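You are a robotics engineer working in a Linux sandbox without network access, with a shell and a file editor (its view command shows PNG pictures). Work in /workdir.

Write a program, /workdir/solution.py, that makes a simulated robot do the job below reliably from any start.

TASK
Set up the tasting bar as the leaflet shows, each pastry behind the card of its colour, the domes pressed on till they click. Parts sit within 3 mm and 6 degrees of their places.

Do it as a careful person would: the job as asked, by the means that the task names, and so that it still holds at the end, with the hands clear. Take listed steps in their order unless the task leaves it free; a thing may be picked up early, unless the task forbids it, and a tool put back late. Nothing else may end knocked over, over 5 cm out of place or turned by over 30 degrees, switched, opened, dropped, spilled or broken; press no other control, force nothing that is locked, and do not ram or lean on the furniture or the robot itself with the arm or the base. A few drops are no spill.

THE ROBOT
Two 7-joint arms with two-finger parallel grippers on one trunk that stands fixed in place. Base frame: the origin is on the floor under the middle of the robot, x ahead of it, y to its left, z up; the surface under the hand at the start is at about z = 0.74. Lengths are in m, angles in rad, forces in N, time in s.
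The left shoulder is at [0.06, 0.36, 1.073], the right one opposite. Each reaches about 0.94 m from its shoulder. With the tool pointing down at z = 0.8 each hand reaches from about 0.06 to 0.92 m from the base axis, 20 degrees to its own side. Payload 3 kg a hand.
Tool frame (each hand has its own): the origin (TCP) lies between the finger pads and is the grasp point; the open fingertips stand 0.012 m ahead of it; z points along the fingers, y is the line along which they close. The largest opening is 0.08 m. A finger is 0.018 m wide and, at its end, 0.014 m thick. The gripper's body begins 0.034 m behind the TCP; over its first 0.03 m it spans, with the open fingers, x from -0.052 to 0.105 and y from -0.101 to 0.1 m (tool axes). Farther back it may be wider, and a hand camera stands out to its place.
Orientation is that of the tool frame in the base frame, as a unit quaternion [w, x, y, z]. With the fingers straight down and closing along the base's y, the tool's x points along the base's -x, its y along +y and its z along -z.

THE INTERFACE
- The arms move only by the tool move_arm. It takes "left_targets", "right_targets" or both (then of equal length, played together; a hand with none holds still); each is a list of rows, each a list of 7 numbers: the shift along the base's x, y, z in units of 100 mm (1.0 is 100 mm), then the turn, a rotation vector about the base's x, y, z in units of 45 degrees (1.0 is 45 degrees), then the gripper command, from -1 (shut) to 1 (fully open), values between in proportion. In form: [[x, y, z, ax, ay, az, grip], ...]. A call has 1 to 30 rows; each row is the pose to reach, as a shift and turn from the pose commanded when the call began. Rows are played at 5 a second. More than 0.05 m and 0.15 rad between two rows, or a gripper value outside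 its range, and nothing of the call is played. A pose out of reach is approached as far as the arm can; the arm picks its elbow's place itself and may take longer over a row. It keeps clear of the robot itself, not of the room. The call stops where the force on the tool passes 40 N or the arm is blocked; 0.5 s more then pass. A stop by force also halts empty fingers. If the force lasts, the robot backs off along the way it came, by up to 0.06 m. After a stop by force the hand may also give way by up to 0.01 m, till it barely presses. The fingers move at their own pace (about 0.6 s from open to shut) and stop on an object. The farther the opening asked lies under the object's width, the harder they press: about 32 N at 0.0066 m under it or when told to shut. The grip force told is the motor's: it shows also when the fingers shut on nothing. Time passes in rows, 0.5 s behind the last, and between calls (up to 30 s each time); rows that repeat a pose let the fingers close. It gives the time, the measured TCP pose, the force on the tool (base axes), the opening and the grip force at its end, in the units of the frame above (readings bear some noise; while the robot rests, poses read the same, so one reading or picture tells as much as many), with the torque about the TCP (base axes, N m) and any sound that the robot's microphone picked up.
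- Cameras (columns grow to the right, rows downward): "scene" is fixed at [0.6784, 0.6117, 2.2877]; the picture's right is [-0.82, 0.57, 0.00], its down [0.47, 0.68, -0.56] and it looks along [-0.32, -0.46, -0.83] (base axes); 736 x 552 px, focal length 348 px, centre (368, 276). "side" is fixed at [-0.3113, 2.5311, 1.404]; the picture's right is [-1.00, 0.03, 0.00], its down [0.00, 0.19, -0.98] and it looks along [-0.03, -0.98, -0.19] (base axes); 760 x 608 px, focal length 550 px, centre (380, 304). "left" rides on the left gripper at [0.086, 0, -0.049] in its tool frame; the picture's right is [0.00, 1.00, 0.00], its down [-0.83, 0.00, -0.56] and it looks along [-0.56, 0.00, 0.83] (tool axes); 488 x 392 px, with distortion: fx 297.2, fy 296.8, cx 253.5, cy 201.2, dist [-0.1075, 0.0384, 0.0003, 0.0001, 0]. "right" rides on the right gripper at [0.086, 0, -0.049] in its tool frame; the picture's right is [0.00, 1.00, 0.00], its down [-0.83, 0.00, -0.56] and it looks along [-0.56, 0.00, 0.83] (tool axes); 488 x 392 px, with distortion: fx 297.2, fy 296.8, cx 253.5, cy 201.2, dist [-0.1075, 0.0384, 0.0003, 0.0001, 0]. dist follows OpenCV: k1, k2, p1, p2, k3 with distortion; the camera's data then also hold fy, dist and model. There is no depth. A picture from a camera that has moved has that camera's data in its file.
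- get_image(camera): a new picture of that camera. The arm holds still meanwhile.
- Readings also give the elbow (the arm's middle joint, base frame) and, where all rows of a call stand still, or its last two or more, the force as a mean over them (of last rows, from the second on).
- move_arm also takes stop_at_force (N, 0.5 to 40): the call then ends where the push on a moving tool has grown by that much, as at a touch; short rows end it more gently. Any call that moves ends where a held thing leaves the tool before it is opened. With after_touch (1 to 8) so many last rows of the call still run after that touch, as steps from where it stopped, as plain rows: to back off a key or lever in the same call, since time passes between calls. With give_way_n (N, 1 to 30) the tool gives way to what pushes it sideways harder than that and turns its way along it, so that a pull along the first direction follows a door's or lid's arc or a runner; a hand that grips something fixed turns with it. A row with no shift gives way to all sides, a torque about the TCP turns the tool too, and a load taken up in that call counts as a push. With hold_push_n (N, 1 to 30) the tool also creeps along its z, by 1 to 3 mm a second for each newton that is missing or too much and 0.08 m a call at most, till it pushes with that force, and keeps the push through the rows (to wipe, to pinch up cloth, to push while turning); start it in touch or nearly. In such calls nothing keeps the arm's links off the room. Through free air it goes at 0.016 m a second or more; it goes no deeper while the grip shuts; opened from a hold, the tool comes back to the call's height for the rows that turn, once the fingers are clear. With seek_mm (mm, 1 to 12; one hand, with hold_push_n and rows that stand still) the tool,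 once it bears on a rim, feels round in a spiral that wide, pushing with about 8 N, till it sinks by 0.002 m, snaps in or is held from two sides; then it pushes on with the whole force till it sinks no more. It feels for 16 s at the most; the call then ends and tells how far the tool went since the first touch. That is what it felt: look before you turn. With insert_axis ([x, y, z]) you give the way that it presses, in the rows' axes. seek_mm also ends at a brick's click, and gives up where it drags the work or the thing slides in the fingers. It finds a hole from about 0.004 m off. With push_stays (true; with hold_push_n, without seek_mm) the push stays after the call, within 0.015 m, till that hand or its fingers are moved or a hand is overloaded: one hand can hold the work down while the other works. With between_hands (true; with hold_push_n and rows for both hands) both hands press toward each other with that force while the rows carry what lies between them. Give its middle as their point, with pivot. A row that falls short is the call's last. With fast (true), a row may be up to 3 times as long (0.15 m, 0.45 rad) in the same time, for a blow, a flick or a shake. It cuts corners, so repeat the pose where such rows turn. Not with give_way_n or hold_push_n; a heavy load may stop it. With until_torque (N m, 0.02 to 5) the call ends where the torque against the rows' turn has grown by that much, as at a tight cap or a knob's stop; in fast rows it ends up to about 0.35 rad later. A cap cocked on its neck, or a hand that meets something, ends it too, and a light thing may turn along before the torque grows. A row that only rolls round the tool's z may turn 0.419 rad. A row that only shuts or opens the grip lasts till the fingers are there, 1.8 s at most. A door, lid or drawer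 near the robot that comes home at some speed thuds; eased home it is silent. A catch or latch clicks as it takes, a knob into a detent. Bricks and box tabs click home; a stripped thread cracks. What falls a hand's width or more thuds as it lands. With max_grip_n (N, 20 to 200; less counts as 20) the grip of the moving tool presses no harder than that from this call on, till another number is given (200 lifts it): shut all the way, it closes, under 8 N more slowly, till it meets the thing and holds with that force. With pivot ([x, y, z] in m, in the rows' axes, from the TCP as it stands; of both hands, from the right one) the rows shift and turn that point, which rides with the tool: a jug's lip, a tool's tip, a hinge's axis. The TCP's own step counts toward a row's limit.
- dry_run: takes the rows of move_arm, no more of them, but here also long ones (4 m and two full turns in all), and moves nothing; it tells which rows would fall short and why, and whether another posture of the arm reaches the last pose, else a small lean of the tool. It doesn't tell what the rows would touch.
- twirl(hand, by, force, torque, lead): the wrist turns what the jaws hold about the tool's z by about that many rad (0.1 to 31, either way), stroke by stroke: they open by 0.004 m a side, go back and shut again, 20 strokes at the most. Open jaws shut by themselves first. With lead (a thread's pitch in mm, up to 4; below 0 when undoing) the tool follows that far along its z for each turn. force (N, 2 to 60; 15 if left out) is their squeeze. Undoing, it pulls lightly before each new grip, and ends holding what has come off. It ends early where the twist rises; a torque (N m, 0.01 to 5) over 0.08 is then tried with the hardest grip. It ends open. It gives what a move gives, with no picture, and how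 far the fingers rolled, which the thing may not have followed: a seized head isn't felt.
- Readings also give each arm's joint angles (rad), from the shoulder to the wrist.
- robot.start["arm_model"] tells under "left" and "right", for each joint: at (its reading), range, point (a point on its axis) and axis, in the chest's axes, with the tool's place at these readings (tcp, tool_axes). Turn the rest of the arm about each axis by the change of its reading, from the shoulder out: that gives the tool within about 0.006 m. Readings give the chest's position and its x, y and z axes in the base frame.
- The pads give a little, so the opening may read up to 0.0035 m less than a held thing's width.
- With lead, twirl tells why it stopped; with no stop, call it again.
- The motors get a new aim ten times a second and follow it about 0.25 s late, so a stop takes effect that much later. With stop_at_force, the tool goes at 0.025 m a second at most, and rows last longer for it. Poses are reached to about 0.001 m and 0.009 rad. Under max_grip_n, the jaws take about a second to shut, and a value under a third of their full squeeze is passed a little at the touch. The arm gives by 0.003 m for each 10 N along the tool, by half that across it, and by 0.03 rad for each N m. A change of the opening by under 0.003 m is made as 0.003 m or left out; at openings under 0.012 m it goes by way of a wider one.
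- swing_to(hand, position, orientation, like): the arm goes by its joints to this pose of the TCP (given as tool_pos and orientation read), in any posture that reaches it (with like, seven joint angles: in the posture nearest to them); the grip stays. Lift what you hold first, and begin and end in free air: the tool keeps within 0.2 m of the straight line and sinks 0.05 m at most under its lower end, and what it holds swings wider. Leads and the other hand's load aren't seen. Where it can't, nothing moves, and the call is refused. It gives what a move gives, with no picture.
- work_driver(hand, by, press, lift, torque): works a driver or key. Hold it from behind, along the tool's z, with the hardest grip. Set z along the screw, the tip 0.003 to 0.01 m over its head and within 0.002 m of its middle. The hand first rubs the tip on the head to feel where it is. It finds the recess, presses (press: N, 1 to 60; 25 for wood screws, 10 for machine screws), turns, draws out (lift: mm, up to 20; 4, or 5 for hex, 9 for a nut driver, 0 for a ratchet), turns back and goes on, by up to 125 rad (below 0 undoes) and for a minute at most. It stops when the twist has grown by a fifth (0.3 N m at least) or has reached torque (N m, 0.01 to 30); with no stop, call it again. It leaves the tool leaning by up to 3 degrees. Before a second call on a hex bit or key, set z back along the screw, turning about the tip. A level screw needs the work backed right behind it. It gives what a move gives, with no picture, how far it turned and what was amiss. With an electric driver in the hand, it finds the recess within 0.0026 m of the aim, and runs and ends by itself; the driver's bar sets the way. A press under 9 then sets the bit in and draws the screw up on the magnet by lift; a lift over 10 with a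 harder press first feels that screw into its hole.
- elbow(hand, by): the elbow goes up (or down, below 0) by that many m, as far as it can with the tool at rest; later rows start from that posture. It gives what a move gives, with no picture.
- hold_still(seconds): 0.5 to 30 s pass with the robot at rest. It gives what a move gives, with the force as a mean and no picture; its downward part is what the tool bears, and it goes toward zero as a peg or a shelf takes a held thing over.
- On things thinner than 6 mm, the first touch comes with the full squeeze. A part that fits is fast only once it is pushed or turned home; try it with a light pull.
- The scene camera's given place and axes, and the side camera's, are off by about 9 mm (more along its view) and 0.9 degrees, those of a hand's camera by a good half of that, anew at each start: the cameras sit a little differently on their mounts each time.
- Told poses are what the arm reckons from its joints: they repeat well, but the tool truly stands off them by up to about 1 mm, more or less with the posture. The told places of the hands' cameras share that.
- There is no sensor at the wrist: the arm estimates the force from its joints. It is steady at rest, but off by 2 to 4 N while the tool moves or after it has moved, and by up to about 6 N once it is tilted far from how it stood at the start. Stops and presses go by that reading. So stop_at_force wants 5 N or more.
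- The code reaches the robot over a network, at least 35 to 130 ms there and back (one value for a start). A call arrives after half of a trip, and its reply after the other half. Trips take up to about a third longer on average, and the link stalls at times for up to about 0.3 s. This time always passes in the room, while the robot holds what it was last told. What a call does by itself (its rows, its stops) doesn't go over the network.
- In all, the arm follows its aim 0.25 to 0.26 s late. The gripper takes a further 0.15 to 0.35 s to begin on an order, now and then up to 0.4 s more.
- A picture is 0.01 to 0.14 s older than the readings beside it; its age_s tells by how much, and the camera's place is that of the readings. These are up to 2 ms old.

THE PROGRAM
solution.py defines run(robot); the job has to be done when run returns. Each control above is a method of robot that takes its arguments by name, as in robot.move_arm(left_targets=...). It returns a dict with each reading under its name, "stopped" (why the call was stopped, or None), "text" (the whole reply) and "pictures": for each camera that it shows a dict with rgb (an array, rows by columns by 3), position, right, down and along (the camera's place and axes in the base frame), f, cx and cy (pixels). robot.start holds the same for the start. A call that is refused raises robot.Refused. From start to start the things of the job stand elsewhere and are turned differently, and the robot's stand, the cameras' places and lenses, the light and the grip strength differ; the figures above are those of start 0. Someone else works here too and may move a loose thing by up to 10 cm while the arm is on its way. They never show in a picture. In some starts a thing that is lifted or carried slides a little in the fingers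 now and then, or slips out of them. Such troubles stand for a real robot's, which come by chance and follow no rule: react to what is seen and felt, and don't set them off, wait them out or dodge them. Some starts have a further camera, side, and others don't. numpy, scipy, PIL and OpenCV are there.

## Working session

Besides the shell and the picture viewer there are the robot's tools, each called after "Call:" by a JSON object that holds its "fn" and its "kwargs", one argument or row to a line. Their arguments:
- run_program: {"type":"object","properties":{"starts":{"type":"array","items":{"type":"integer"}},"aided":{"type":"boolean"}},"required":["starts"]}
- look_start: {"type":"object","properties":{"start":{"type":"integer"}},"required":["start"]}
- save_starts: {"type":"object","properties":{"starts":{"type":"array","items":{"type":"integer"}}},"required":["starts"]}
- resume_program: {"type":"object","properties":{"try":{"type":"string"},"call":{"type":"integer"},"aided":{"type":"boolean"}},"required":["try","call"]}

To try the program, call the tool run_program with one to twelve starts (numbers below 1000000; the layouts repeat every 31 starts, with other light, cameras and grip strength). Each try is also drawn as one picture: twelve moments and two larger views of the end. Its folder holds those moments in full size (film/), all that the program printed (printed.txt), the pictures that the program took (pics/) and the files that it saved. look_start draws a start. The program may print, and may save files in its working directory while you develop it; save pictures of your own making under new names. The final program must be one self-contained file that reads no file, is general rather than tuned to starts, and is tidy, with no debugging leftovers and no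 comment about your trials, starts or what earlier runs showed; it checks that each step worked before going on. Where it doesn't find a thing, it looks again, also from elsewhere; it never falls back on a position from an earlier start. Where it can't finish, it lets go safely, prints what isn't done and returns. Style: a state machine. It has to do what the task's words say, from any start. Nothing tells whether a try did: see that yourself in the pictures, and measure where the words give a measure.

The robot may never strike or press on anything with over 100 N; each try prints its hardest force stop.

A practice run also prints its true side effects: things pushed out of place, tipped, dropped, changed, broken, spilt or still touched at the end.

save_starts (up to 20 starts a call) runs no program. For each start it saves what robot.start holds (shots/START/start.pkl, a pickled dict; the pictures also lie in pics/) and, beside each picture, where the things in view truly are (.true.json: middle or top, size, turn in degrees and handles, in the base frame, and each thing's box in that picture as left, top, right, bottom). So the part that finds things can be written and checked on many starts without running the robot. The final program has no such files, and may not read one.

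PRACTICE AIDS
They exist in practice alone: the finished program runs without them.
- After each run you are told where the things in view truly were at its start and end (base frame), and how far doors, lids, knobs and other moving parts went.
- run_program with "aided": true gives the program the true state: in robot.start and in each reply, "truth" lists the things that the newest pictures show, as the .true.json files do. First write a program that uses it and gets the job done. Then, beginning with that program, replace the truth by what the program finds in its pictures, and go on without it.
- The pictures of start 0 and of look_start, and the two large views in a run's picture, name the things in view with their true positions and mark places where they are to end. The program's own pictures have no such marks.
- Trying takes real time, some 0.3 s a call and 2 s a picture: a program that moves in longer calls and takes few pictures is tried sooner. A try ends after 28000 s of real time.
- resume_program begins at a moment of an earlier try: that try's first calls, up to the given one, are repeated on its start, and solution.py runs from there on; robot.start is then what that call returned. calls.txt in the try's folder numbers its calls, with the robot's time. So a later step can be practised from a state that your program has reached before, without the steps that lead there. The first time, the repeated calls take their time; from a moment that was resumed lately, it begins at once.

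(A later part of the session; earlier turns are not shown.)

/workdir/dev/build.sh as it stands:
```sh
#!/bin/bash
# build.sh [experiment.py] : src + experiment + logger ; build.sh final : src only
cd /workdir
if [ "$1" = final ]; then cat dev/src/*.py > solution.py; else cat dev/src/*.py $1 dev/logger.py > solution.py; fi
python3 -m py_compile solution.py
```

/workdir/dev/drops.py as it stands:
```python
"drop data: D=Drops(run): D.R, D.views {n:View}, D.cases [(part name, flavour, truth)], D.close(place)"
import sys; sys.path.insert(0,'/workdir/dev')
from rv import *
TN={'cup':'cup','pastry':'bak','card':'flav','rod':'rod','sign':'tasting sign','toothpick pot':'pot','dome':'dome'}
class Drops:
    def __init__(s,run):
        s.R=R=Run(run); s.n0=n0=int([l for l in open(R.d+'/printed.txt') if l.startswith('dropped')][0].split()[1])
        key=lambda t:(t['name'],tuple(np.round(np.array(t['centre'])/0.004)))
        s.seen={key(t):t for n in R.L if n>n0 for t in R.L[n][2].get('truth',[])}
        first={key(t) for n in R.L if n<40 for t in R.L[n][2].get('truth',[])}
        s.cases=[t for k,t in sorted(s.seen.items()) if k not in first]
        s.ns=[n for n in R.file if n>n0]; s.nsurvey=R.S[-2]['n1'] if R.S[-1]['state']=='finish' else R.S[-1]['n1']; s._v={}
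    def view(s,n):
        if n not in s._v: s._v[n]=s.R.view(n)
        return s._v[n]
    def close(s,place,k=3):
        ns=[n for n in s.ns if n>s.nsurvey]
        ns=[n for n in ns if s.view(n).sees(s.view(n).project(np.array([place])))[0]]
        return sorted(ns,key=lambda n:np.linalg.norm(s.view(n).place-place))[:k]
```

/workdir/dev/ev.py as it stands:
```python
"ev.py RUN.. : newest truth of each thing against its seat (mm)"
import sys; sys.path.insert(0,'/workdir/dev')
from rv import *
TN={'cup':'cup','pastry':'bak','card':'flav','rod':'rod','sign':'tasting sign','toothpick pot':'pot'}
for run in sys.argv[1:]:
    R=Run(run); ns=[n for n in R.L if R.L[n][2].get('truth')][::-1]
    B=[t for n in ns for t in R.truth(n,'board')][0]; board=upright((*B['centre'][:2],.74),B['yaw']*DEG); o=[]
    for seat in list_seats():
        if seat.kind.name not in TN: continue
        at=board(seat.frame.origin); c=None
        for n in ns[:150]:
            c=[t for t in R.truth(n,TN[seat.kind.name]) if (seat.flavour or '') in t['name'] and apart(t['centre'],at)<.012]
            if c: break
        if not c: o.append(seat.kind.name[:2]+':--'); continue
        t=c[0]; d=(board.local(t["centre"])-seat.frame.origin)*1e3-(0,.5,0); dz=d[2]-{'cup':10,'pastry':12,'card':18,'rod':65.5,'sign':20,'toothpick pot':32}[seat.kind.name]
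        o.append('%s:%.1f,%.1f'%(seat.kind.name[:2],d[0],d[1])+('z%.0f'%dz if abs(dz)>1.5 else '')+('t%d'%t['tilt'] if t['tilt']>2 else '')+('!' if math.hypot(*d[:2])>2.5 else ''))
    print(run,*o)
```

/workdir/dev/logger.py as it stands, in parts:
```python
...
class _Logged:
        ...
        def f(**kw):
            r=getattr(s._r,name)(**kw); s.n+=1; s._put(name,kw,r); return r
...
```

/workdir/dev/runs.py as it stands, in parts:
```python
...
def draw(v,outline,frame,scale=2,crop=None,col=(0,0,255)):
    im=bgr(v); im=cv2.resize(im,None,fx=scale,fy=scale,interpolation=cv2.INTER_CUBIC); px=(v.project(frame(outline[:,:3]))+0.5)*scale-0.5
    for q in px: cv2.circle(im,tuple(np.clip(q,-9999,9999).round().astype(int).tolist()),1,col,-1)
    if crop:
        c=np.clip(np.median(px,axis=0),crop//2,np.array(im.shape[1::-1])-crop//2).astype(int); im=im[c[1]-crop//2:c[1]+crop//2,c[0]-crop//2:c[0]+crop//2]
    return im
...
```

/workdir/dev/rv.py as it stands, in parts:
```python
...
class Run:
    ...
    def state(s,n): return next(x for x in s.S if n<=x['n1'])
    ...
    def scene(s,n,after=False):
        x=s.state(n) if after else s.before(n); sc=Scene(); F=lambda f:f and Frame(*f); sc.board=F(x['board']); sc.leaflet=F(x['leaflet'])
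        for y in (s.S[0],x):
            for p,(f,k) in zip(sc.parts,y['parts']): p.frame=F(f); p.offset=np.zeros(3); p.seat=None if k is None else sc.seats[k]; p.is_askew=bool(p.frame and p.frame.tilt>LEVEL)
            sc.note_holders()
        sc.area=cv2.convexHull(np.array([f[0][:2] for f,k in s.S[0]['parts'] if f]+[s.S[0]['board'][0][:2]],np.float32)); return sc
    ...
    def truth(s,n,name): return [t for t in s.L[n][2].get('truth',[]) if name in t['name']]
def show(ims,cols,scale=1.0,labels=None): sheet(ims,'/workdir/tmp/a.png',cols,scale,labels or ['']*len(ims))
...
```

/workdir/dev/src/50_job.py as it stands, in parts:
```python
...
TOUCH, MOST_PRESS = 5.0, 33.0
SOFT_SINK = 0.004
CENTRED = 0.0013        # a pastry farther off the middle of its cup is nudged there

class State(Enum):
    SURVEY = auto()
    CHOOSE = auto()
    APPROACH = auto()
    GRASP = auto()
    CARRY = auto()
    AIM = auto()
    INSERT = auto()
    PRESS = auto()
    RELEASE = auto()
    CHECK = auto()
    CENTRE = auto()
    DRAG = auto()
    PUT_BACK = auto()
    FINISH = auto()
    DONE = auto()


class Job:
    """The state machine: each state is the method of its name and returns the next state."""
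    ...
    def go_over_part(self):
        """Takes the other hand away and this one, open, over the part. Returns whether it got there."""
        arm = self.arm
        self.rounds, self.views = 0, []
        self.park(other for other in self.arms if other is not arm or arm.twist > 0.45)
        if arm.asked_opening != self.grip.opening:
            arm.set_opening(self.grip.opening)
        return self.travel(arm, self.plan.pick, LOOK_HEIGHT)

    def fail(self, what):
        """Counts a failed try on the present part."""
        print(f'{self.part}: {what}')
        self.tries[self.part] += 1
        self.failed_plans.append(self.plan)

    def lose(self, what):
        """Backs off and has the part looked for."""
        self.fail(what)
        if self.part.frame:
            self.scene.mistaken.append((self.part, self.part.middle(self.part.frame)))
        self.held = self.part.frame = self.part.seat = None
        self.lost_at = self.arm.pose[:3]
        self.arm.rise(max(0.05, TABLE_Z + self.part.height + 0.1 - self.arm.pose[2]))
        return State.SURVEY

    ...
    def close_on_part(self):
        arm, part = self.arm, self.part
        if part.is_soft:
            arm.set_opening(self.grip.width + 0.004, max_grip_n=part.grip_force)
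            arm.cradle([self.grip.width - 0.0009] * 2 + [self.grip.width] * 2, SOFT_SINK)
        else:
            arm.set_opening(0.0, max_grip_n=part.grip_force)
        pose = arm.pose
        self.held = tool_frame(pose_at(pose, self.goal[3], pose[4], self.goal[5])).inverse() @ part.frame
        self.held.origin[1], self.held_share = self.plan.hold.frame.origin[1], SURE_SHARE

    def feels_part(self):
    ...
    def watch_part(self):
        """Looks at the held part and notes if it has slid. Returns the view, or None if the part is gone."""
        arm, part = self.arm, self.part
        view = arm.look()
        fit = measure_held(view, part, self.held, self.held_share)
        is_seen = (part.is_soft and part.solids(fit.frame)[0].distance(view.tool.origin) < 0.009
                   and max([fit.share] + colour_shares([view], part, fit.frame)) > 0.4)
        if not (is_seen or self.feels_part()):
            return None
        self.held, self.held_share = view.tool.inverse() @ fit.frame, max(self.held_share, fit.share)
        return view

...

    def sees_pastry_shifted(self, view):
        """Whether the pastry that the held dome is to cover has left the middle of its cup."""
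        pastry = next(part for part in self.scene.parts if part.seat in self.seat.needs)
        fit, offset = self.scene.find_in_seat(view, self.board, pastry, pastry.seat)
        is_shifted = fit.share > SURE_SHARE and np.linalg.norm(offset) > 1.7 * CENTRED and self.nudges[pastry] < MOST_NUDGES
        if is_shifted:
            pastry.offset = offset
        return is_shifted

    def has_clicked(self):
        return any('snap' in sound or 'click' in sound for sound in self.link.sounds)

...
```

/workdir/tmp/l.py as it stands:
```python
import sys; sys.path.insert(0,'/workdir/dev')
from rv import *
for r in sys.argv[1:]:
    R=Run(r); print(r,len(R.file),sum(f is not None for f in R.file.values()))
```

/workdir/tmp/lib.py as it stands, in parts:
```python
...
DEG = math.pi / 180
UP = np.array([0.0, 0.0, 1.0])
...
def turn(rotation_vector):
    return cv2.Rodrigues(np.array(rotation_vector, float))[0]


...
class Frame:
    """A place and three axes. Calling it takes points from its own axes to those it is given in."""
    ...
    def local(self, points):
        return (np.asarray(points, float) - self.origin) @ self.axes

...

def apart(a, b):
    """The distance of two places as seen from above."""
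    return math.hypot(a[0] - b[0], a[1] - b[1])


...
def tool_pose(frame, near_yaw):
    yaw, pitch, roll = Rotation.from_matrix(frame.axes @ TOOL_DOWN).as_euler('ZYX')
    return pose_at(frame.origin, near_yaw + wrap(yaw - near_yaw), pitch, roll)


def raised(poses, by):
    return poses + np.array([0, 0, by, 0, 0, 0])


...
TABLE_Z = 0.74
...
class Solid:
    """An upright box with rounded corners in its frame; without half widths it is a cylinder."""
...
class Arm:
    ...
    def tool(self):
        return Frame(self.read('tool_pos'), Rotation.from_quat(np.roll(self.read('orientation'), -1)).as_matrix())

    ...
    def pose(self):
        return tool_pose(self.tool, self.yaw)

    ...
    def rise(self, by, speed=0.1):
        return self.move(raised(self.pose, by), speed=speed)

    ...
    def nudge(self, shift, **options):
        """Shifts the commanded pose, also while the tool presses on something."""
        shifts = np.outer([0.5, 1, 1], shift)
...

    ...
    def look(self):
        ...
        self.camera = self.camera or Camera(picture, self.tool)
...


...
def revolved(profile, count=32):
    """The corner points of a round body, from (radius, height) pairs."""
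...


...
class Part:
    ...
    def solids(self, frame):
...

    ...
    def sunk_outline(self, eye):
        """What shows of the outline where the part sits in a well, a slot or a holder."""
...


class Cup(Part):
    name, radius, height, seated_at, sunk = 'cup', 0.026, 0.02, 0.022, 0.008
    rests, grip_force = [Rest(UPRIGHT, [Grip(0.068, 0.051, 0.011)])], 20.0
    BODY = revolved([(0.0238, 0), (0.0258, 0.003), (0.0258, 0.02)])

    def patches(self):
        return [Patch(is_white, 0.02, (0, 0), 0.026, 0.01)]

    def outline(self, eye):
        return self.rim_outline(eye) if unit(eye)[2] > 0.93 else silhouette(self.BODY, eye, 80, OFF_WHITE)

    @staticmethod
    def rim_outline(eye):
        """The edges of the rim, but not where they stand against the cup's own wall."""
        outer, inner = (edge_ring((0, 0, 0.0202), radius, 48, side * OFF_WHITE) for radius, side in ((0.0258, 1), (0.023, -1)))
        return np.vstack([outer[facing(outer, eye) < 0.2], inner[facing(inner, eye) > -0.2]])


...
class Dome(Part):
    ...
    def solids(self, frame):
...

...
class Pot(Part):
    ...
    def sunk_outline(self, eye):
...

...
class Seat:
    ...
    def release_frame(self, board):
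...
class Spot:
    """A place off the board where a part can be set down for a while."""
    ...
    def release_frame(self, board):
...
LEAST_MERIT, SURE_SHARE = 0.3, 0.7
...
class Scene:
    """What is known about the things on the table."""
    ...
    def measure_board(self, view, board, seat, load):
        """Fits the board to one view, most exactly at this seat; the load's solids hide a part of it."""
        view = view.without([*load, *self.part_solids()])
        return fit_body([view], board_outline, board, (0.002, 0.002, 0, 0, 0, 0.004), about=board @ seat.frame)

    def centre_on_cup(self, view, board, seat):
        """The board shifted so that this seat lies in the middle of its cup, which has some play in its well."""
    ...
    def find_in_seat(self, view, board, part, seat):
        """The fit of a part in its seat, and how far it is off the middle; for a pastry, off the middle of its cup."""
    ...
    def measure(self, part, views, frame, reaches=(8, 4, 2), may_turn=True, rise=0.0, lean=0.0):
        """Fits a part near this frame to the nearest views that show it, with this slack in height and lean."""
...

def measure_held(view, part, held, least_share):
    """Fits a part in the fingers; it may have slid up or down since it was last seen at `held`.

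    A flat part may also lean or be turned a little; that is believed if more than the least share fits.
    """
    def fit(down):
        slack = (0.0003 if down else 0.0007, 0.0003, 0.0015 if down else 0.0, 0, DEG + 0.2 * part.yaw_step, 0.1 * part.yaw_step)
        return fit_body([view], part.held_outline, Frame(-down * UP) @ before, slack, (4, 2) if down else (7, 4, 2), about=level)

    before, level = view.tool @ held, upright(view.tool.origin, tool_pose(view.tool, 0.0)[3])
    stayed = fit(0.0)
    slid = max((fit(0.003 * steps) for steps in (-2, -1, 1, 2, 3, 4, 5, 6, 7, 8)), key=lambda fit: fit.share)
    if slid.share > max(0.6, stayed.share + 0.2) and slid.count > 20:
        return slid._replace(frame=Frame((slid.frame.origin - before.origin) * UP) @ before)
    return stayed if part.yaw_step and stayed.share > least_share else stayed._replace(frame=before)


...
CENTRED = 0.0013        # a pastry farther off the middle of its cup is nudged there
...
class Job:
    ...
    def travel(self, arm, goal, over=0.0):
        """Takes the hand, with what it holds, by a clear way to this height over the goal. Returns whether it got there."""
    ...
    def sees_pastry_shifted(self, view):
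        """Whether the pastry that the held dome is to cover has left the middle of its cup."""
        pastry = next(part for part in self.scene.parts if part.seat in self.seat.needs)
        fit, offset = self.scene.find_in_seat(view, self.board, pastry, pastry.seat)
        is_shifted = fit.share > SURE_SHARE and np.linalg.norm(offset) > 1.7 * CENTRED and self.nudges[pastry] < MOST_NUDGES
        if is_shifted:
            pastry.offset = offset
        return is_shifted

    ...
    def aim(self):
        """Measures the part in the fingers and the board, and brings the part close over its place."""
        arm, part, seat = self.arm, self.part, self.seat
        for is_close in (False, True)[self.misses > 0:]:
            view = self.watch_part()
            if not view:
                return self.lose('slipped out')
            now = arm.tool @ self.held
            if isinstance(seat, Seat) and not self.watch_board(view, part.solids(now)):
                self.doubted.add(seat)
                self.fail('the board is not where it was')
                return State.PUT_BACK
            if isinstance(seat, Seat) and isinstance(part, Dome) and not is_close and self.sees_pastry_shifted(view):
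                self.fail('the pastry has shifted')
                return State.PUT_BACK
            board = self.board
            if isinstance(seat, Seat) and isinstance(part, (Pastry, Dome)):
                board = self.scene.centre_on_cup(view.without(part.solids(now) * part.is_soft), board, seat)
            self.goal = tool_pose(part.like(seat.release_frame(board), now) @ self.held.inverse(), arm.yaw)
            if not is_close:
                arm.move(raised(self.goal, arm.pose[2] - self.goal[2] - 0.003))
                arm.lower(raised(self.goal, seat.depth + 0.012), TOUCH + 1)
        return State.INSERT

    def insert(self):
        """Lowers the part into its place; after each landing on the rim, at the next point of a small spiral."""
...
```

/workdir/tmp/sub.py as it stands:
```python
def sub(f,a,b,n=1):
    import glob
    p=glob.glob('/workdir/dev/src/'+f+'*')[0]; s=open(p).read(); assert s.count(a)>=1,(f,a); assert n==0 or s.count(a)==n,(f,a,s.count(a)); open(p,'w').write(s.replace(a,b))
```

```bash
cd /workdir; rm -rf dev/src_v10; cp -r dev/src dev/src_v10; cat > tmp/e.py <<'E'
from sub import sub
sub('25',"BODY = revolved([(0.0238, 0), (0.0258, 0.003), (0.0258, 0.02)])","BODY = revolved([(0.0238, 0), (0.026, 0.003), (0.026, 0.0202)])")
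sub('30',"(0.002, 0.002, 0, 0, 0, 0.004), about=board @ seat.frame)","(0.002, 0.002, 0.001, 0, 0, 0.004), about=board @ seat.frame)")
sub('30','''def measure_held(view, part, held, least_share):
    """Fits a part in the fingers; it may have slid up or down since it was last seen at `held`.
''','''def measure_held(view, part, held, least_share, may_slide):
    """Fits a part in the fingers, where it was last seen at `held`; it may have slid up or down since.
''')
sub('30',"    if slid.share > max(0.6,","    if may_slide and slid.share > max(0.6,")
sub('50','''        """Looks at the held part and notes if it has slid. Returns the view, or None if the part is gone."""
''','''        """Looks at the held part and notes if it has slid, unless a touch has just told its height.

        Returns the view, or None if the part is gone.
        """
''')
sub('50',"measure_held(view, part, self.held, self.held_share)","measure_held(view, part, self.held, self.held_share, not self.misses)")
sub('50',"        self.held.origin[1], self.held_share = self.plan.hold.frame.origin[1], SURE_SHARE\n","        self.held.origin[1], self.held_share, self.misses = self.plan.hold.frame.origin[1], SURE_SHARE, 0\n")
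sub('50','''    def sees_pastry_shifted(self, view):
        """Whether the pastry that the held dome is to cover has left the middle of its cup."""
        pastry = next(part for part in self.scene.parts if part.seat in self.seat.needs)
''','''    def pastry_below(self):
        return next(part for part in self.scene.parts if part.seat in self.seat.needs)

    def sees_pastry_shifted(self, view):
        """Whether the pastry that the held dome is to cover has left the middle of its cup."""
        pastry = self.pastry_below()
''')
sub('50','''        arm = self.arm
        for _ in range(24 if abs(self.goal[4]) < 24 * DEG else 0):
            if self.has_clicked() or arm.push > MOST_PRESS:
                break
            arm.nudge(-0.0015 * UP)
        arm.nudge(0.0003 * max(0.0, arm.push - 2) * UP)
        if not self.has_clicked():
            self.fail('has not clicked')
            self.seat = Spot(self.seat.release_frame(self.board))
        return State.RELEASE
''','''        arm = self.arm
        start = aim = arm.tool.origin
        for _ in range(24 if abs(self.goal[4]) < 24 * DEG else 0):
            if self.has_clicked() or arm.push > MOST_PRESS:
                break
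            step = 0.7 * level(start - arm.tool.origin) - 0.0015 * UP       # under load the arm also yields sideways
            arm.nudge(step)
            aim = aim + step
        arm.nudge(arm.tool.origin - aim)
        if self.has_clicked():
            return State.SETTLE
        self.fail('has not clicked')
        self.seat = Spot(self.seat.release_frame(self.board))
        return State.RELEASE

    def settle(self):
        """Slides the dome, with the cup that it has caught, so that the pastry comes nearer to the middle of the well."""
        middle = self.board(self.seat.frame.origin) - 0.7 * self.pastry_below().offset
        for _ in range(2):
            self.arm.nudge(np.clip(level(middle - self.arm.tool(self.held.origin)), -0.001, 0.001))
        return State.RELEASE
''')
sub('50',"    RELEASE = auto()\n","    SETTLE = auto()\n    RELEASE = auto()\n")
sub('50',"CENTRED = 0.0013 ","CENTRED = 0.0012 ")
sub('00','''def apart(a, b):''','''def flat(vector):
    """The vector without its vertical part."""
    return vector * (1.0 - UP)


def apart(a, b):''')
E
(cd tmp; python3 e.py); sed -i 's/0.7 \* level(/0.7 * flat(/; s/np.clip(level(/np.clip(flat(/' dev/src/50_job.py; grep -n "\bflat\b" dev/src/*.py | grep -v '"""\|#' | cut -c1-160; grep -n "dome" runs/054_start3{12,13,16,18,19}/trace.txt | grep "choose > APP" | awk -F: '!s[$1]++' | cut -c1-80
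```

```text
dev/src/00_head.py:81:def flat(vector):
dev/src/10_view.py:112:    flat = np.asarray(pixels, np.float32).reshape(-1, 2)
dev/src/10_view.py:113:    padded = np.pad(flat, ((0, 256 - len(flat) % 256), (0, 0))).reshape(-1, 256, 2)
dev/src/10_view.py:115:    return out.reshape((-1,) + image.shape[2:])[:len(flat)].reshape(pixels.shape[:-1] + image.shape[2:])
dev/src/15_edges.py:31:    flat = (points - eye) @ np.c_[right, np.cross(look, right)] / ((points - eye) @ look)[:, None]
dev/src/15_edges.py:32:    order = cv2.convexHull((flat * 1000).astype(np.float32), returnPoints=False).ravel()
dev/src/15_edges.py:34:    run = np.r_[0, np.cumsum(np.linalg.norm(np.diff(flat[order], axis=0), axis=1))]
dev/src/30_scene.py:385:    A flat part may also lean or be turned a little; that is believed if more than the least share fits.
dev/src/50_job.py:391:            self.arm.nudge(np.clip(flat(middle - self.arm.tool(self.held.origin)), -0.001, 0.001))
runs/054_start312/trace.txt:66:236 357 choose > APPROACH dome r cost 1 yaw 0>0 p
runs/054_start313/trace.txt:75:367 554 choose > APPROACH dome r cost 1 yaw 0>2 p
runs/054_start316/trace.txt:88:353 510 choose > APPROACH dome r cost 1 yaw 0>-2 
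runs/054_start318/trace.txt:175:660 873 choose > APPROACH dome l cost 1 yaw -40>
runs/054_start319/trace.txt:68:247 381 choose > APPROACH dome r cost 1 yaw 0>2 p
```

```bash
cd /workdir; sed -i 's/^def flat(vector)/def sideways(vector)/' dev/src/00_head.py; sed -i 's/0.7 \* flat(/0.7 * sideways(/; s/np.clip(flat(/np.clip(sideways(/' dev/src/50_job.py; cat > tmp/b_dome.py <<'E'

_choose=Job.choose
Job.choose=lambda self: State.FINISH if all(p.seat for p in self.scene.parts if isinstance(p,Dome)) else _choose(self)
E
dev/build.sh tmp/b_dome.py; python3 dev/smoke.py 054_start312 | tail -3
```

```text
call 195: dry_run instead of move_arm 195
aim approach carry centre check choose grasp insert release survey
```

Call:
{"fn": "run_program", "kwargs": {
  "starts": [312,316,318,319],
  "aided": true
}}

```text
start 312: the program ran to its end; ended at 609 s after 424 calls; force stops 0; side effects: none; picture: runs/055_start312/film.png
truly, at the start (base frame, m): tasting board middle [0.621, -0.016, 0.755], turned -90.0 degrees; sample cup middle [0.466, 0.227, 0.75], turned 11.0 degrees; green bakpia pastry middle [0.823, 0.225, 0.756], turned 91.0 degrees; green flavour card middle [0.788, -0.225, 0.768], turned -89.0 degrees; sample cup middle [0.632, 0.279, 0.75], turned -129.0 degrees; yellow bakpia pastry middle [0.822, 0.345, 0.756], turned 91.0 degrees; yellow flavour card middle [0.79, -0.385, 0.768], turned -89.0 degrees; sample cup middle [0.617, 0.451, 0.75], turned 38.0 degrees; purple bakpia pastry middle [0.824, 0.165, 0.756], turned 91.0 degrees; purple flavour card middle [0.786, -0.145, 0.768], turned -89.0 degrees; sample cup middle [0.425, 0.348, 0.75], turned -85.0 degrees; brown bakpia pastry middle [0.822, 0.285, 0.756], turned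 91.0 degrees; brown flavour card middle [0.789, -0.305, 0.768], turned -89.0 degrees; sign rod middle [0.78, 0.048, 0.813], turned 84.0 degrees; sign rod middle [0.772, -0.021, 0.813], turned 84.0 degrees; tasting sign middle [0.508, 0.05, 0.762], turned -96.0 degrees
truly, at the end (base frame, m): tasting board middle [0.621, -0.016, 0.755], turned -90.0 degrees; sample cup middle [0.621, 0.05, 0.772], turned 11.0 degrees; green bakpia pastry middle [0.621, 0.126, 0.779], turned 93.0 degrees; green flavour card middle [0.788, -0.225, 0.768], turned -89.0 degrees; sample cup middle [0.621, 0.128, 0.772], turned -129.0 degrees; yellow bakpia pastry middle [0.621, 0.051, 0.779], turned 84.0 degrees; yellow flavour card middle [0.79, -0.385, 0.768], turned -89.0 degrees; sample cup middle [0.622, -0.027, 0.772], turned 37.0 degrees; purple bakpia pastry middle [0.622, -0.027, 0.779], turned 92.0 degrees; purple flavour card middle [0.786, -0.145, 0.768], turned -89.0 degrees; sample cup middle [0.621, -0.106, 0.772], turned -84.0 degrees; brown bakpia pastry middle [0.621, -0.106, 0.779], turned 96.0 degrees; brown flavour card middle [0.789, -0.305, 0.768], turned -89.0 degrees; sign rod middle [0.78, 0.048, 0.813], turned 84.0 degrees; sign rod middle [0.772, -0.021, 0.813], turned 84.0 degrees; tasting sign middle [0.508, 0.05, 0.762], turned -96.0 degrees
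Not done: green card
Not done: yellow card
Not done: purple card
Not done: brown card
Not done: toothpick pot
Not done: rod
Not done: rod
Not done: sign

start 316: the program ran to its end; ended at 542 s after 383 calls; force stops 0; side effects: none; picture: runs/055_start316/film.png
truly, at the start (base frame, m): tasting board middle [0.628, -0.043, 0.755], turned -92.0 degrees; sample cup middle [0.726, 0.394, 0.75], turned -100.0 degrees; green bakpia pastry middle [0.827, 0.157, 0.756], turned 87.0 degrees; green flavour card middle [0.747, -0.228, 0.768], turned -90.0 degrees; sample cup middle [0.47, 0.304, 0.75], turned -62.0 degrees; yellow bakpia pastry middle [0.832, 0.277, 0.756], turned 87.0 degrees; yellow flavour card middle [0.746, -0.388, 0.768], turned -90.0 degrees; sample cup middle [0.383, 0.029, 0.75], turned 58.0 degrees; purple bakpia pastry middle [0.824, 0.097, 0.756], turned 87.0 degrees; purple flavour card middle [0.747, -0.148, 0.768], turned -90.0 degrees; sample cup middle [0.657, 0.298, 0.75], turned 149.0 degrees; brown bakpia pastry middle [0.83, 0.217, 0.756], turned 87.0 degrees; brown flavour card middle [0.746, -0.308, 0.768], turned -90.0 degrees; sign rod middle [0.769, 0.013, 0.813], turned 90.0 degrees; sign rod middle [0.77, -0.057, 0.813], turned 90.0 degrees; tasting sign middle [0.379, -0.085, 0.762], turned -155.0 degrees
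truly, at the end (base frame, m): tasting board middle [0.628, -0.043, 0.755], turned -92.0 degrees; sample cup middle [0.63, 0.024, 0.772], turned -103.0 degrees; green bakpia pastry middle [0.632, 0.101, 0.779], turned 86.0 degrees; green flavour card middle [0.747, -0.228, 0.768], turned -90.0 degrees; sample cup middle [0.624, -0.133, 0.772], turned -55.0 degrees; yellow bakpia pastry middle [0.63, 0.024, 0.779], turned 86.0 degrees; yellow flavour card middle [0.746, -0.388, 0.768], turned -90.0 degrees; sample cup middle [0.628, -0.054, 0.772], turned 55.0 degrees; purple bakpia pastry middle [0.627, -0.054, 0.779], turned 83.0 degrees; purple flavour card middle [0.747, -0.148, 0.768], turned -90.0 degrees; sample cup middle [0.632, 0.102, 0.772], turned 147.0 degrees; brown bakpia pastry middle [0.625, -0.132, 0.779], turned 83.0 degrees; brown flavour card middle [0.746, -0.308, 0.768], turned -90.0 degrees; sign rod middle [0.769, 0.013, 0.813], turned 90.0 degrees; sign rod middle [0.77, -0.057, 0.813], turned 90.0 degrees; tasting sign middle [0.379, -0.085, 0.762], turned -155.0 degrees
Not done: green card
Not done: yellow card
Not done: purple card
Not done: brown card
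Not done: toothpick pot
Not done: rod
Not done: rod
Not done: sign

start 318: the program ran to its end; ended at 613 s after 436 calls; force stops 0; side effects: none; picture: runs/055_start318/film.png
truly, at the start (base frame, m): tasting board middle [0.647, -0.11, 0.755], turned -90.0 degrees; sample cup middle [0.536, 0.234, 0.75], turned 65.0 degrees; green bakpia pastry middle [0.775, 0.11, 0.756], turned 90.0 degrees; green flavour card middle [0.783, -0.314, 0.768], turned -89.0 degrees; sample cup middle [0.865, 0.294, 0.75], turned -150.0 degrees; yellow bakpia pastry middle [0.775, 0.23, 0.756], turned 90.0 degrees; yellow flavour card middle [0.786, -0.473, 0.768], turned -89.0 degrees; sample cup middle [0.668, 0.223, 0.75], turned -11.0 degrees; purple bakpia pastry middle [0.775, 0.05, 0.756], turned 90.0 degrees; purple flavour card middle [0.782, -0.234, 0.768], turned -89.0 degrees; sample cup middle [0.58, 0.139, 0.75], turned -84.0 degrees; brown bakpia pastry middle [0.775, 0.17, 0.756], turned 90.0 degrees; brown flavour card middle [0.785, -0.394, 0.768], turned -89.0 degrees; sign rod middle [0.771, -0.057, 0.813], turned 101.0 degrees; sign rod middle [0.784, -0.126, 0.813], turned 101.0 degrees; tasting sign middle [0.395, -0.257, 0.762], turned -77.0 degrees
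truly, at the end (base frame, m): tasting board middle [0.647, -0.11, 0.755], turned -90.0 degrees; sample cup middle [0.648, -0.043, 0.772], turned 76.0 degrees; green bakpia pastry middle [0.647, 0.035, 0.779], turned 95.0 degrees; green flavour card middle [0.783, -0.314, 0.768], turned -89.0 degrees; sample cup middle [0.647, -0.199, 0.772], turned -160.0 degrees; yellow bakpia pastry middle [0.647, -0.043, 0.779], turned 90.0 degrees; yellow flavour card middle [0.786, -0.473, 0.768], turned -89.0 degrees; sample cup middle [0.647, -0.121, 0.772], turned -11.0 degrees; purple bakpia pastry middle [0.646, -0.121, 0.779], turned 93.0 degrees; purple flavour card middle [0.782, -0.234, 0.768], turned -89.0 degrees; sample cup middle [0.647, 0.035, 0.772], turned -77.0 degrees; brown bakpia pastry middle [0.648, -0.198, 0.779], turned 117.0 degrees; brown flavour card middle [0.785, -0.394, 0.768], turned -89.0 degrees; sign rod middle [0.771, -0.057, 0.813], turned 101.0 degrees; sign rod middle [0.784, -0.126, 0.813], turned 101.0 degrees; tasting sign middle [0.395, -0.257, 0.762], turned -77.0 degrees
cup: slipped out
Not done: green card
Not done: yellow card
Not done: purple card
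Not done: brown card
Not done: toothpick pot
Not done: rod
Not done: rod
Not done: sign

start 319: the program ran to its end; ended at 666 s after 453 calls; force stops 0; side effects: none; picture: runs/055_start319/film.png
truly, at the start (base frame, m): tasting board middle [0.628, -0.104, 0.755], turned -88.0 degrees; sample cup middle [0.92, 0.233, 0.75], turned -145.0 degrees; green bakpia pastry middle [0.766, 0.098, 0.756], turned 87.0 degrees; green flavour card middle [0.778, -0.294, 0.768], turned -88.0 degrees; sample cup middle [0.445, 0.041, 0.75], turned -89.0 degrees; yellow bakpia pastry middle [0.771, 0.218, 0.756], turned 87.0 degrees; yellow flavour card middle [0.784, -0.454, 0.768], turned -88.0 degrees; sample cup middle [0.665, 0.203, 0.75], turned -72.0 degrees; purple bakpia pastry middle [0.763, 0.038, 0.756], turned 87.0 degrees; purple flavour card middle [0.776, -0.214, 0.768], turned -88.0 degrees; sample cup middle [0.536, 0.26, 0.75], turned 30.0 degrees; brown bakpia pastry middle [0.769, 0.158, 0.756], turned 87.0 degrees; brown flavour card middle [0.781, -0.374, 0.768], turned -88.0 degrees; sign rod middle [0.757, -0.057, 0.813], turned 108.0 degrees; sign rod middle [0.779, -0.124, 0.813], turned 108.0 degrees; tasting sign middle [0.438, -0.133, 0.762], turned 90.0 degrees
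truly, at the end (base frame, m): tasting board middle [0.628, -0.104, 0.755], turned -88.0 degrees; sample cup middle [0.631, -0.194, 0.772], turned -144.0 degrees; green bakpia pastry middle [0.623, 0.041, 0.779], turned 90.0 degrees; green flavour card middle [0.778, -0.294, 0.768], turned -88.0 degrees; sample cup middle [0.623, 0.041, 0.772], turned -87.0 degrees; yellow bakpia pastry middle [0.626, -0.037, 0.779], turned 90.0 degrees; yellow flavour card middle [0.784, -0.454, 0.768], turned -88.0 degrees; sample cup middle [0.625, -0.037, 0.772], turned -71.0 degrees; purple bakpia pastry middle [0.628, -0.115, 0.779], turned 88.0 degrees; purple flavour card middle [0.776, -0.214, 0.768], turned -88.0 degrees; sample cup middle [0.628, -0.116, 0.772], turned 32.0 degrees; brown bakpia pastry middle [0.632, -0.193, 0.779], turned 89.0 degrees; brown flavour card middle [0.781, -0.374, 0.768], turned -88.0 degrees; sign rod middle [0.757, -0.057, 0.813], turned 108.0 degrees; sign rod middle [0.779, -0.124, 0.813], turned 108.0 degrees; tasting sign middle [0.438, -0.133, 0.762], turned 90.0 degrees
dome: has not clicked
Not done: green card
Not done: yellow card
Not done: purple card
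Not done: brown card
Not done: toothpick pot
Not done: rod
Not done: rod
Not done: sign
```

```bash
cd /workdir; R=$(ls runs | grep ^055); python3 tmp/l.py $R >/dev/null 2>&1; python3 dev/ev.py $R 2>&1 | cut -c1-110; grep -c "insert > AIM" runs/055*/trace.txt; grep -c "^[0-9 ]*centre" runs/055*/trace.txt; (python3 tmp/pd2.py tmp/ph1.npy 055_start31{2,6} & python3 tmp/pd2.py tmp/ph2.npy 055_start31{8,9}; wait); python3 tmp/pd3.py | head -16; python3 tmp/ce.py $R; python3 tmp/pt.py 055_start312:green | cut -c1-150 | head -20
```

```text
055_start312 cu:1.0,0.0 cu:1.0,0.0 cu:0.0,1.0 cu:1.0,-0.0 pa:3.0,0.0! pa:0.0,0.0 pa:0.0,1.0 pa:1.0,-0.0 ca:-- 
055_start316 cu:-0.1,-1.1 cu:-0.0,-0.3 cu:-0.0,0.4 cu:1.1,-0.9 pa:0.9,-1.0 pa:-0.0,-0.3 pa:0.0,-0.6 pa:0.1,0.1
055_start318 cu:-0.0,0.0 cu:0.0,1.0 cu:-0.0,-0.0 cu:0.0,-0.0 pa:-0.0,0.0 pa:0.0,0.0 pa:-0.0,-1.0 pa:-1.0,1.0 c
055_start319 cu:-0.1,0.1 cu:-0.1,-0.7 cu:1.0,-0.4 cu:1.0,-0.1 pa:-0.1,0.1 pa:-0.0,0.3 pa:-0.0,-0.4 pa:0.1,0.9 
runs/055_start312/trace.txt:8
runs/055_start316/trace.txt:0
runs/055_start318/trace.txt:0
runs/055_start319/trace.txt:0
runs/055_start312/trace.txt:2
runs/055_start316/trace.txt:1
runs/055_start318/trace.txt:1
runs/055_start319/trace.txt:1
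16
p0 [0.9 1.  1.1 1.1 1.2 1.4 1.5 1.7] rms 1.01 mean [0.44, -0.34]
p0-c0 [0.7 0.8 0.8 0.8 0.9 0.9 1.  1.1] rms 0.70 mean [0.28, 0.03]
p1 [0.6 0.7 0.7 0.7 0.7 0.8 0.9 2.6] rms 0.87 mean [0.09, -0.16]
p1-c1 [1.  1.2 1.4 1.4 1.5 1.7 2.  2.2] rms 1.24 mean [0.69, -0.13]
dp [1.1 1.2 1.2 1.3 1.4 1.4 1.5 2.1] rms 1.13 mean [-0.35, 0.17]
dc [1.4 1.5 1.5 1.7 1.8 1.8 1.9 2. ] rms 1.31 mean [-0.76, 0.33]
drel [0.5 0.5 0.6 0.7 0.9 0.9 1.6 2.4] rms 0.88 mean [0.41, -0.16]
dt [1.  1.  1.  1.  1.4 1.4 1.4 2. ] rms 0.97 mean [0.0, 0.06]
e1 [0.9 0.9 0.9 0.9 1.1 1.2 1.4 1.6] rms 0.93 mean [0.69, -0.26]
e0 [0.5 0.5 0.6 0.8 0.8 0.9 1.  1.2] rms 0.63 mean [0.28, -0.04]
mi [0.8 0.8 0.9 1.1 1.2 1.4 1.4 1.6] rms 0.93 mean [0.31, 0.21]
mp [0.3 0.3 0.4 0.4 0.4 0.4 0.5 0.8] rms 0.36 mean [0.15, 0.15]
[[  0.4  -2.1  -0.2   0.2   0.   -2.    0.4   0.4   0.    0.    4.    4.    1.   10.2 312.  422. ]
 [ -1.    1.1  -0.8   1.5   0.    0.    1.6  -0.1   0.1   0.4   1.    3.    7.   -0.4 319.  450. ]
 [ -1.3  -0.5  -1.8  -0.5   0.    0.    0.7   0.3  -0.2   0.1   1.    3.    5.   -0.2 318.  433. ]
16 [ 0.2  -0.06  0.04  0.08  0.37 -0.27  1.    3.92  0.81] [0.63 0.65 0.58 0.36 0.46 0.33 0.   9.54 0.39]
-10 1 [  1.06   0.19   0.7    0.5    0.64  -0.21   1.   -10.11   1.  ]
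0 10 [ 0.34 -0.08  0.14  0.07  0.36 -0.32  1.   -0.1   0.7 ]
10 4 [-0.34 -0.34 -0.12 -0.05  0.16 -0.36  1.    9.76  1.  ]
055_start312:green
165 rele p [0, 0, 779] 0 c [0, 0, 772] 0 d tool [-5.000e-01  0.000e+00  7.968e+02] [ 0. -0.  1.] 
399 inse p [1, 1, 779] 0 c [1, 0, 772] 0 d tool [4.00e-01 5.00e-01 8.24e+02] [-2.  1.  2.] 
405 inse p [1, 1, 779] 0 c [1, 1, 772] 0 d tool [1.300e+00 7.000e-01 8.238e+02] [-2. -0.  3.] 
406 inse p [1, 1, 779] 0 c [0, 1, 772] 0 d tool [9.000e-01 3.000e-01 8.343e+02] [-1.  1.  1.] 
409 inse p [1, 0, 779] 0 c [1, 0, 772] 0 d tool [1.30e+00 1.00e-01 8.24e+02] [0. 1. 1.] 
411 inse p [1, -1, 779] 0 c [0, 0, 772] 0 d tool [  1.   -1.1 834.4] [ 1. -1.  0.] 
415 inse p [1, -1, 780] 1 c [1, 1, 773] 1 d tool [  1.5   1.5 823.2] [-0.  1.  2.] 
416 inse p [1, -1, 779] 1 c [1, 1, 772] 1 d tool [  1.1   1.2 822.9] [-1. -1.  1.] 
418 sett p [0, -2, 780] 1 c [0, 0, 772] 1 d tool [-2.000e-01  5.000e-01  8.232e+02] [-0.  0.  0.] 
419 sett p [1, -2, 779] 1 c [0, 0, 772] 1 d tool [8.000e-01 3.000e-01 8.231e+02] [-2.  2.  2.] 
420 rele p [0, -2, 779] 0 c [0, 0, 772] 0 d tool [ 7.000e-01 -9.000e-01  8.227e+02] [-1.  0. -1.] 
```

```bash
cd /workdir; grep "dome" runs/055_start312/trace.txt | grep -v "carry\|release\|approach\|settle" | cut -c1-170; cat > tmp/de.py <<'E'
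"dome attempts: truth dome - truth cup before the last lowering, in the tool's yaw axes"
import sys; sys.path.insert(0,'/workdir/dev')
from drops import *
P=Scene().parts; A=[]
for run in sys.argv[1:]:
    R=Run(run); o=[]
    for i,x in enumerate(R.S):
        if x['state']!='insert' or P[x['part']].name!='dome' or x['seat'] is None: continue
        n=x['n0']+1; h='left' if 'left_targets' in R.L[n][1] else 'right'; rd=R.rd[n]; tool=Frame(rd[h+'_tool_pos'],Rotation.from_quat(np.roll(rd[h+'_orientation'],-1)).as_matrix())
        t=[t for t in R.truth(n,'dome') if apart(t['centre'],tool.origin)<.03]; c=[t for m in range(n,n-5,-1) for t in R.truth(m,'cup') if apart(t['centre'],tool.origin)<.03]
        ok=x['next']!='AIM'; lv=turn(tool_pose(tool,0)[3]*UP); first=R.S[i-2]['state']=='carry'
        e=((np.array(t[0]['centre'])-c[0]['centre'])@lv*1e3)[:2] if t and c else [np.nan]*2
        A.append(np.r_[e,ok,first,t[0]['tilt'] if t else np.nan])
        if not ok or not first: o.append('%s(%.1f,%.1f t%.0f)'%('+' if ok else '-',*e,A[-1][-1]))
    if o: print(run[1:3],run[9:],*o)
A=np.array(A); f=A[:,3]>0; print(f.sum(),'first ok',A[f,2].mean(),'n truth',np.isfinite(A[f,0]).sum(),np.nanmean(A[f],0).round(2),np.nanstd(A[f],0).round(2))
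E
python3 tmp/de.py $(ls runs | grep -E "^0(42|49|54|55)_")
```

```text
256 387 choose > APPROACH dome l cost 1 yaw -100>-100 pitch 0 Seat
260 401 grasp > CARRY dome l M(0.2,-0.3 1.00 41) H(0.0,0.0 p0.0 y0.0 0.90 72)
269 408 aim > INSERT dome l H(0.0,0.0 p0.0 y0.0 0.74 59) B(-0.7,0.2 0.80 76) Rpa(0.8,0.6 0.83 65) H(0.0,0.0 p0.0 y0.0 0.95 75) B(-0.7,0.5 0.74 75)
273 414 insert > AIM dome l left26.3
277 414 aim > INSERT dome l H(0.0,0.0 p0.0 y0.0 0.00 0) B(-0.6,0.5 0.74 75)
278 420 insert > AIM dome l left25.2
282 420 aim > INSERT dome l H(0.0,0.0 p0.0 y0.0 0.00 0) B(-0.8,0.6 0.77 80)
283 425 insert > AIM dome l left25.3
287 425 aim > INSERT dome l H(0.0,0.0 p0.0 y0.0 0.00 0) B(-0.7,0.5 0.79 80)
288 431 insert > AIM dome l left24.8
292 431 aim > INSERT dome l H(0.0,0.0 p0.0 y0.0 0.00 0) B(-0.6,0.7 0.78 81)
293 437 insert > AIM dome l left28.1
297 437 aim > INSERT dome l H(0.0,0.0 p0.0 y0.0 0.46 35) B(-0.4,0.5 0.78 79)
298 442 insert > PRESS dome l left21.6
301 450 press > SETTLE dome l
312 456 check > CHOOSE dome l B(-0.6,0.4 0.89 131) M(0.0,0.7 1.00 39)
313 456 choose > APPROACH dome r cost 1 yaw 0>0 pitch 0 Seat
319 476 grasp > CARRY dome r M(-0.5,0.2 0.98 41) H(0.0,0.0 p0.0 y0.0 0.68 52)
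328 485 aim > INSERT dome r H(0.0,0.0 p0.0 y0.0 0.91 69) B(-0.4,1.1 0.98 126) Rpa(0.3,-0.3 0.99 77) H(0.0,0.0 p0.0 y0.0 0.91 68) B(-1.0,1.5 0.90 78)
332 490 insert > PRESS dome r left20.7
335 498 press > SETTLE dome r
346 504 check > CHOOSE dome r B(-0.7,1.4 0.97 139) M(0.4,0.4 1.00 40)
347 504 choose > APPROACH dome r cost 2 yaw 0>0 pitch 0 Seat
351 519 grasp > CARRY dome r M(-0.6,-0.1 0.95 40) H(0.0,0.0 p0.0 y0.0 0.60 47)
360 527 aim > INSERT dome r H(0.0,0.0 p0.0 y0.0 0.87 67) B(-0.3,1.1 0.98 124) Rpa(0.0,-0.4 0.99 77) H(0.0,0.0 p0.0 y0.0 0.95 74) B(-0.6,1.3 0.92 80)
364 532 insert > PRESS dome r left20.3
367 542 press > SETTLE dome r
379 548 check > CHOOSE dome r B(-0.5,1.1 0.99 148) M(-1.0,-0.4 1.00 40)
380 548 choose > APPROACH dome r cost 3 yaw 0>0 pitch 10 Seat
384 563 grasp > CARRY dome r M(0.1,0.1 1.00 41) H(0.0,0.0 p0.0 y0.0 0.94 67)
393 573 aim > INSERT dome r H(0.0,0.0 p0.0 y0.0 0.43 31) B(-0.5,1.2 0.93 91) Rpa(0.4,-0.5 1.00 78) H(0.0,0.0 p0.0 y0.0 0.78 51) B(-0.5,1.2 0.96 90)
397 579 insert > AIM dome r left23.3
401 579 aim > INSERT dome r H(0.0,0.0 p0.0 y0.0 0.44 31) B(-0.6,1.0 0.89 83)
402 584 insert > AIM dome r left24.9
406 584 aim > INSERT dome r H(0.0,0.0 p0.0 y0.0 0.59 38) B(-0.8,1.5 0.85 81)
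407 590 insert > AIM dome r left25.2
411 590 aim > INSERT dome r H(0.0,0.0 p0.0 y0.0 0.44 30) B(-0.5,1.1 0.88 82)
412 596 insert > PRESS dome r left24.1
416 598 press > SETTLE dome r
421 603 check > CHOOSE dome r B(-0.4,1.1 0.96 126) M(0.0,-0.5 1.00 40)
422 603 choose > FINISH dome r cost 3 yaw 0>0 pitch 10 Seat
422 609 finish > DONE dome r
42 32 -(nan,nan tnan) +(nan,nan tnan)
42 53 -(1.3,0.6 t0) -(0.3,0.9 t2) +(0.6,-1.3 t2)
49 112 -(nan,nan tnan) +(nan,nan tnan) -(0.7,-0.7 t0) +(0.0,0.0 t0)
49 120 -(0.9,-0.5 t0) -(0.5,0.9 t1) -(-1.4,-0.4 t1) -(1.9,1.2 t1) -(-1.4,-0.4 t1) +(1.7,-1.0 t3)
54 313 -(nan,nan tnan) +(nan,nan tnan)
54 317 -(nan,nan tnan) +(nan,nan tnan)
55 312 -(nan,nan tnan) -(nan,nan tnan) -(nan,nan tnan) -(nan,nan tnan) -(nan,nan tnan) +(nan,nan tnan) -(nan,nan tnan) -(nan,nan tnan) -(nan,nan tnan) +(nan,nan tnan)
140 first ok 0.9357142857142857 n truth 16 [0.44 0.06 0.94 1.   0.31] [0.98 0.68 0.25 0.   0.46]
```

```bash
cd /workdir; cat > tmp/t.py <<'E'
import sys; sys.path.insert(0,'/workdir/dev')
from drops import *
P=Scene().parts; A=[]; ims=[]
for run in sys.argv[1:]:
    R=Run(run)
    for i,a in enumerate(R.S):
        if a['state']!='aim' or R.S[i-1]['state']!='carry' or a['seat'] is None or P[a['part']].name!='dome': continue
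        ns=[m for m in R.file if a['n0']<m<=a['n1']]
        if len(ns)!=2: continue
        sc=R.scene(ns[0]); d=sc.parts[a['part']]; seat=sc.seats[a['seat']]; p=next(q for q in sc.parts if q.seat in seat.needs); b=sc.board; o=[]
        for n in ns:
            v=R.view(n); b=sc.measure_board(v,b,seat,d.solids(v.tool@Frame(*a['held']))).frame; fit,off=sc.find_in_seat(v,b,p,p.seat); lv=turn(tool_pose(v.tool,0)[3]*UP)
            cb=sc.centre_on_cup(v,b,seat)
            o+=[*((fit.frame.origin-b(p.seat.frame.origin))@lv*1e3)[:2],*((cb.origin-b.origin)@lv*1e3)[:2],fit.share,cb is not b]
        A.append(o)
        if len(ims)<4: ims.append(draw(v,p.sunk_outline(fit.frame.local(v.place)),fit.frame,1))
A=np.array(A); d=A[:,6:10]-A[:,:4]; print(len(A),A.mean(0).round(2)); print(d.mean(0).round(2),d.std(0).round(2),np.abs(d).max(0).round(1)); print(np.sort(A[:,10]).round(2)[:20]); k=A[:,11]>0; print(d[k].mean(0).round(2),d[k].std(0).round(2))
show(ims,4,.7)
E
python3 tmp/t.py $(ls runs | grep -E "^0(54|55)_")
```

```text
66 [ 0.36 -0.18  0.07 -0.24  0.94  1.    0.2  -0.16 -0.02 -0.23  0.89  1.  ]
[-0.15  0.02 -0.09  0.  ] [0.14 0.1  0.11 0.1 ] [0.5 0.3 0.3 0.3]
[0.68 0.69 0.71 0.71 0.73 0.74 0.74 0.74 0.74 0.75 0.76 0.76 0.77 0.78
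 0.81 0.82 0.83 0.83 0.84 0.86]
[-0.15  0.02 -0.09  0.  ] [0.14 0.1  0.11 0.1 ]
```

View /workdir/tmp/a.png

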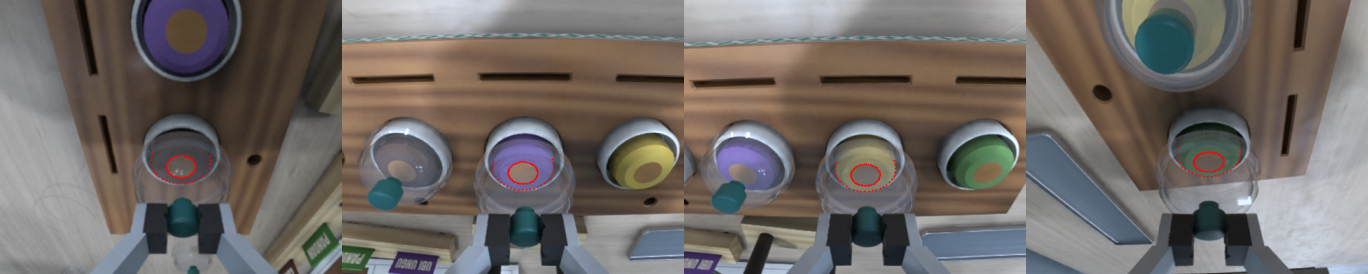

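```bash
cd /workdir; cat > tmp/e.py <<'E'
from sub import sub
sub('50','''        middle = self.board(self.seat.frame.origin) - 0.7 * self.pastry_below().offset
        for _ in range(2):
            self.arm.nudge(np.clip(sideways(middle - self.arm.tool(self.held.origin)), -0.001, 0.001))
''','''        arm, pastry = self.arm, self.pastry_below()
        middle = self.board @ pastry.seat.frame
        fit = self.scene.measure(pastry, [arm.look()], middle)
        now = np.average([arm.tool(self.held.origin), fit.frame.origin], axis=0, weights=(0.4, 0.6 * (fit.share > 0.45)))
        goal = arm.tool.origin + middle.origin - now
        for _ in range(2):
            arm.nudge(np.clip(sideways(goal - arm.tool.origin), -0.001, 0.001))
''')
sub('50',"isinstance(part, Dome) and not is_close and self.sees_pastry_shifted(view)","isinstance(part, Dome) and self.sees_pastry_shifted(view)")
sub('50',"is_shifted = fit.share > SURE_SHARE and np.linalg.norm(offset) > 1.7 * CENTRED","is_shifted = fit.share > 0.6 and np.linalg.norm(offset) > 1.5 * CENTRED")
E
(cd tmp; python3 e.py); dev/build.sh dev/none.py; python3 dev/smoke.py 055_start316 | tail -3; grep -n "stop" runs/051_start{106,56}/printed.txt | head; python3 - <<'E'
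import sys; sys.path.insert(0,'/workdir/dev')
from drops import *
for run in ('051_start106','051_start56'):
    R=Run(run)
    for n,(nm,kw,r) in R.L.items():
        if r.get('stopped') and 'stop_at_force' not in kw and 'left the' not in r['stopped']: 
            h='left' if 'left_targets' in kw else 'right'; print(run,n,nm,R.state(n)['state'],R.state(n)['part'],np.round(r[h+'_tool_pos'],3),r['stopped'][:150],[(t['centre'],t['tilt']) for t in R.truth(n-1,'tasting sign')],[(t['centre'],t['tilt']) for t in R.truth(n,'tasting sign')])
E
```

```text
call 279: get_image instead of move_arm 279
aim approach carry centre check choose grasp insert press release survey
051_start106 1855 move_arm survey 0 [0.495 0.184 0.946] stopped in row 10 (right hand): the force on the tool passed its limit at 40 N (the readings are from after the stop); the commanded pose is now the m [([0.48, 0.2, 0.86], 90)] [([0.48, 0.199, 0.86], 90)]
051_start56 1619 move_arm survey 0 [0.62  0.379 0.949] stopped in row 6 (left hand): the force on the tool passed its limit at 45 N (the readings are from after the stop); the commanded pose is now the mea [([0.618, 0.385, 0.862], 79)] [([0.614, 0.387, 0.862], 76)]
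```

```bash
cd /workdir; cat > tmp/e.py <<'E'
from sub import sub
sub('25','''    def solids(self, frame):
        return [Solid(frame, self.half, self.radius, 0.0, self.height)]
''','''    @property
    def headroom(self):
        """The height at which a hand passes over it, whichever way it may have fallen."""
        return TABLE_Z + max(self.height, 2 * self.half[0]) + 0.09

    def solids(self, frame):
        return [Solid(frame, self.half, self.radius, 0.0, self.height)]
''')
sub('50',"self.arm.rise(max(0.05, TABLE_Z + self.part.height + 0.1 - self.arm.pose[2]))","self.arm.rise(max(0.05, self.part.headroom - self.arm.pose[2]))")
sub('50','''        return [arm.look() for pose in poses if self.travel(arm, pose)]
''','''        lowest = self.part.headroom if self.part and not self.part.frame else 0.0
        return [arm.look() for pose in poses if self.travel(arm, raised(pose, max(0.0, lowest - pose[2])))]
''')
E
(cd tmp; python3 e.py); dev/build.sh dev/none.py; python3 dev/smoke.py 055_start318 | tail -3
```

```text
cup: slipped out
call 333: get_image instead of move_arm 333
aim approach carry centre check choose grasp insert press release survey
```

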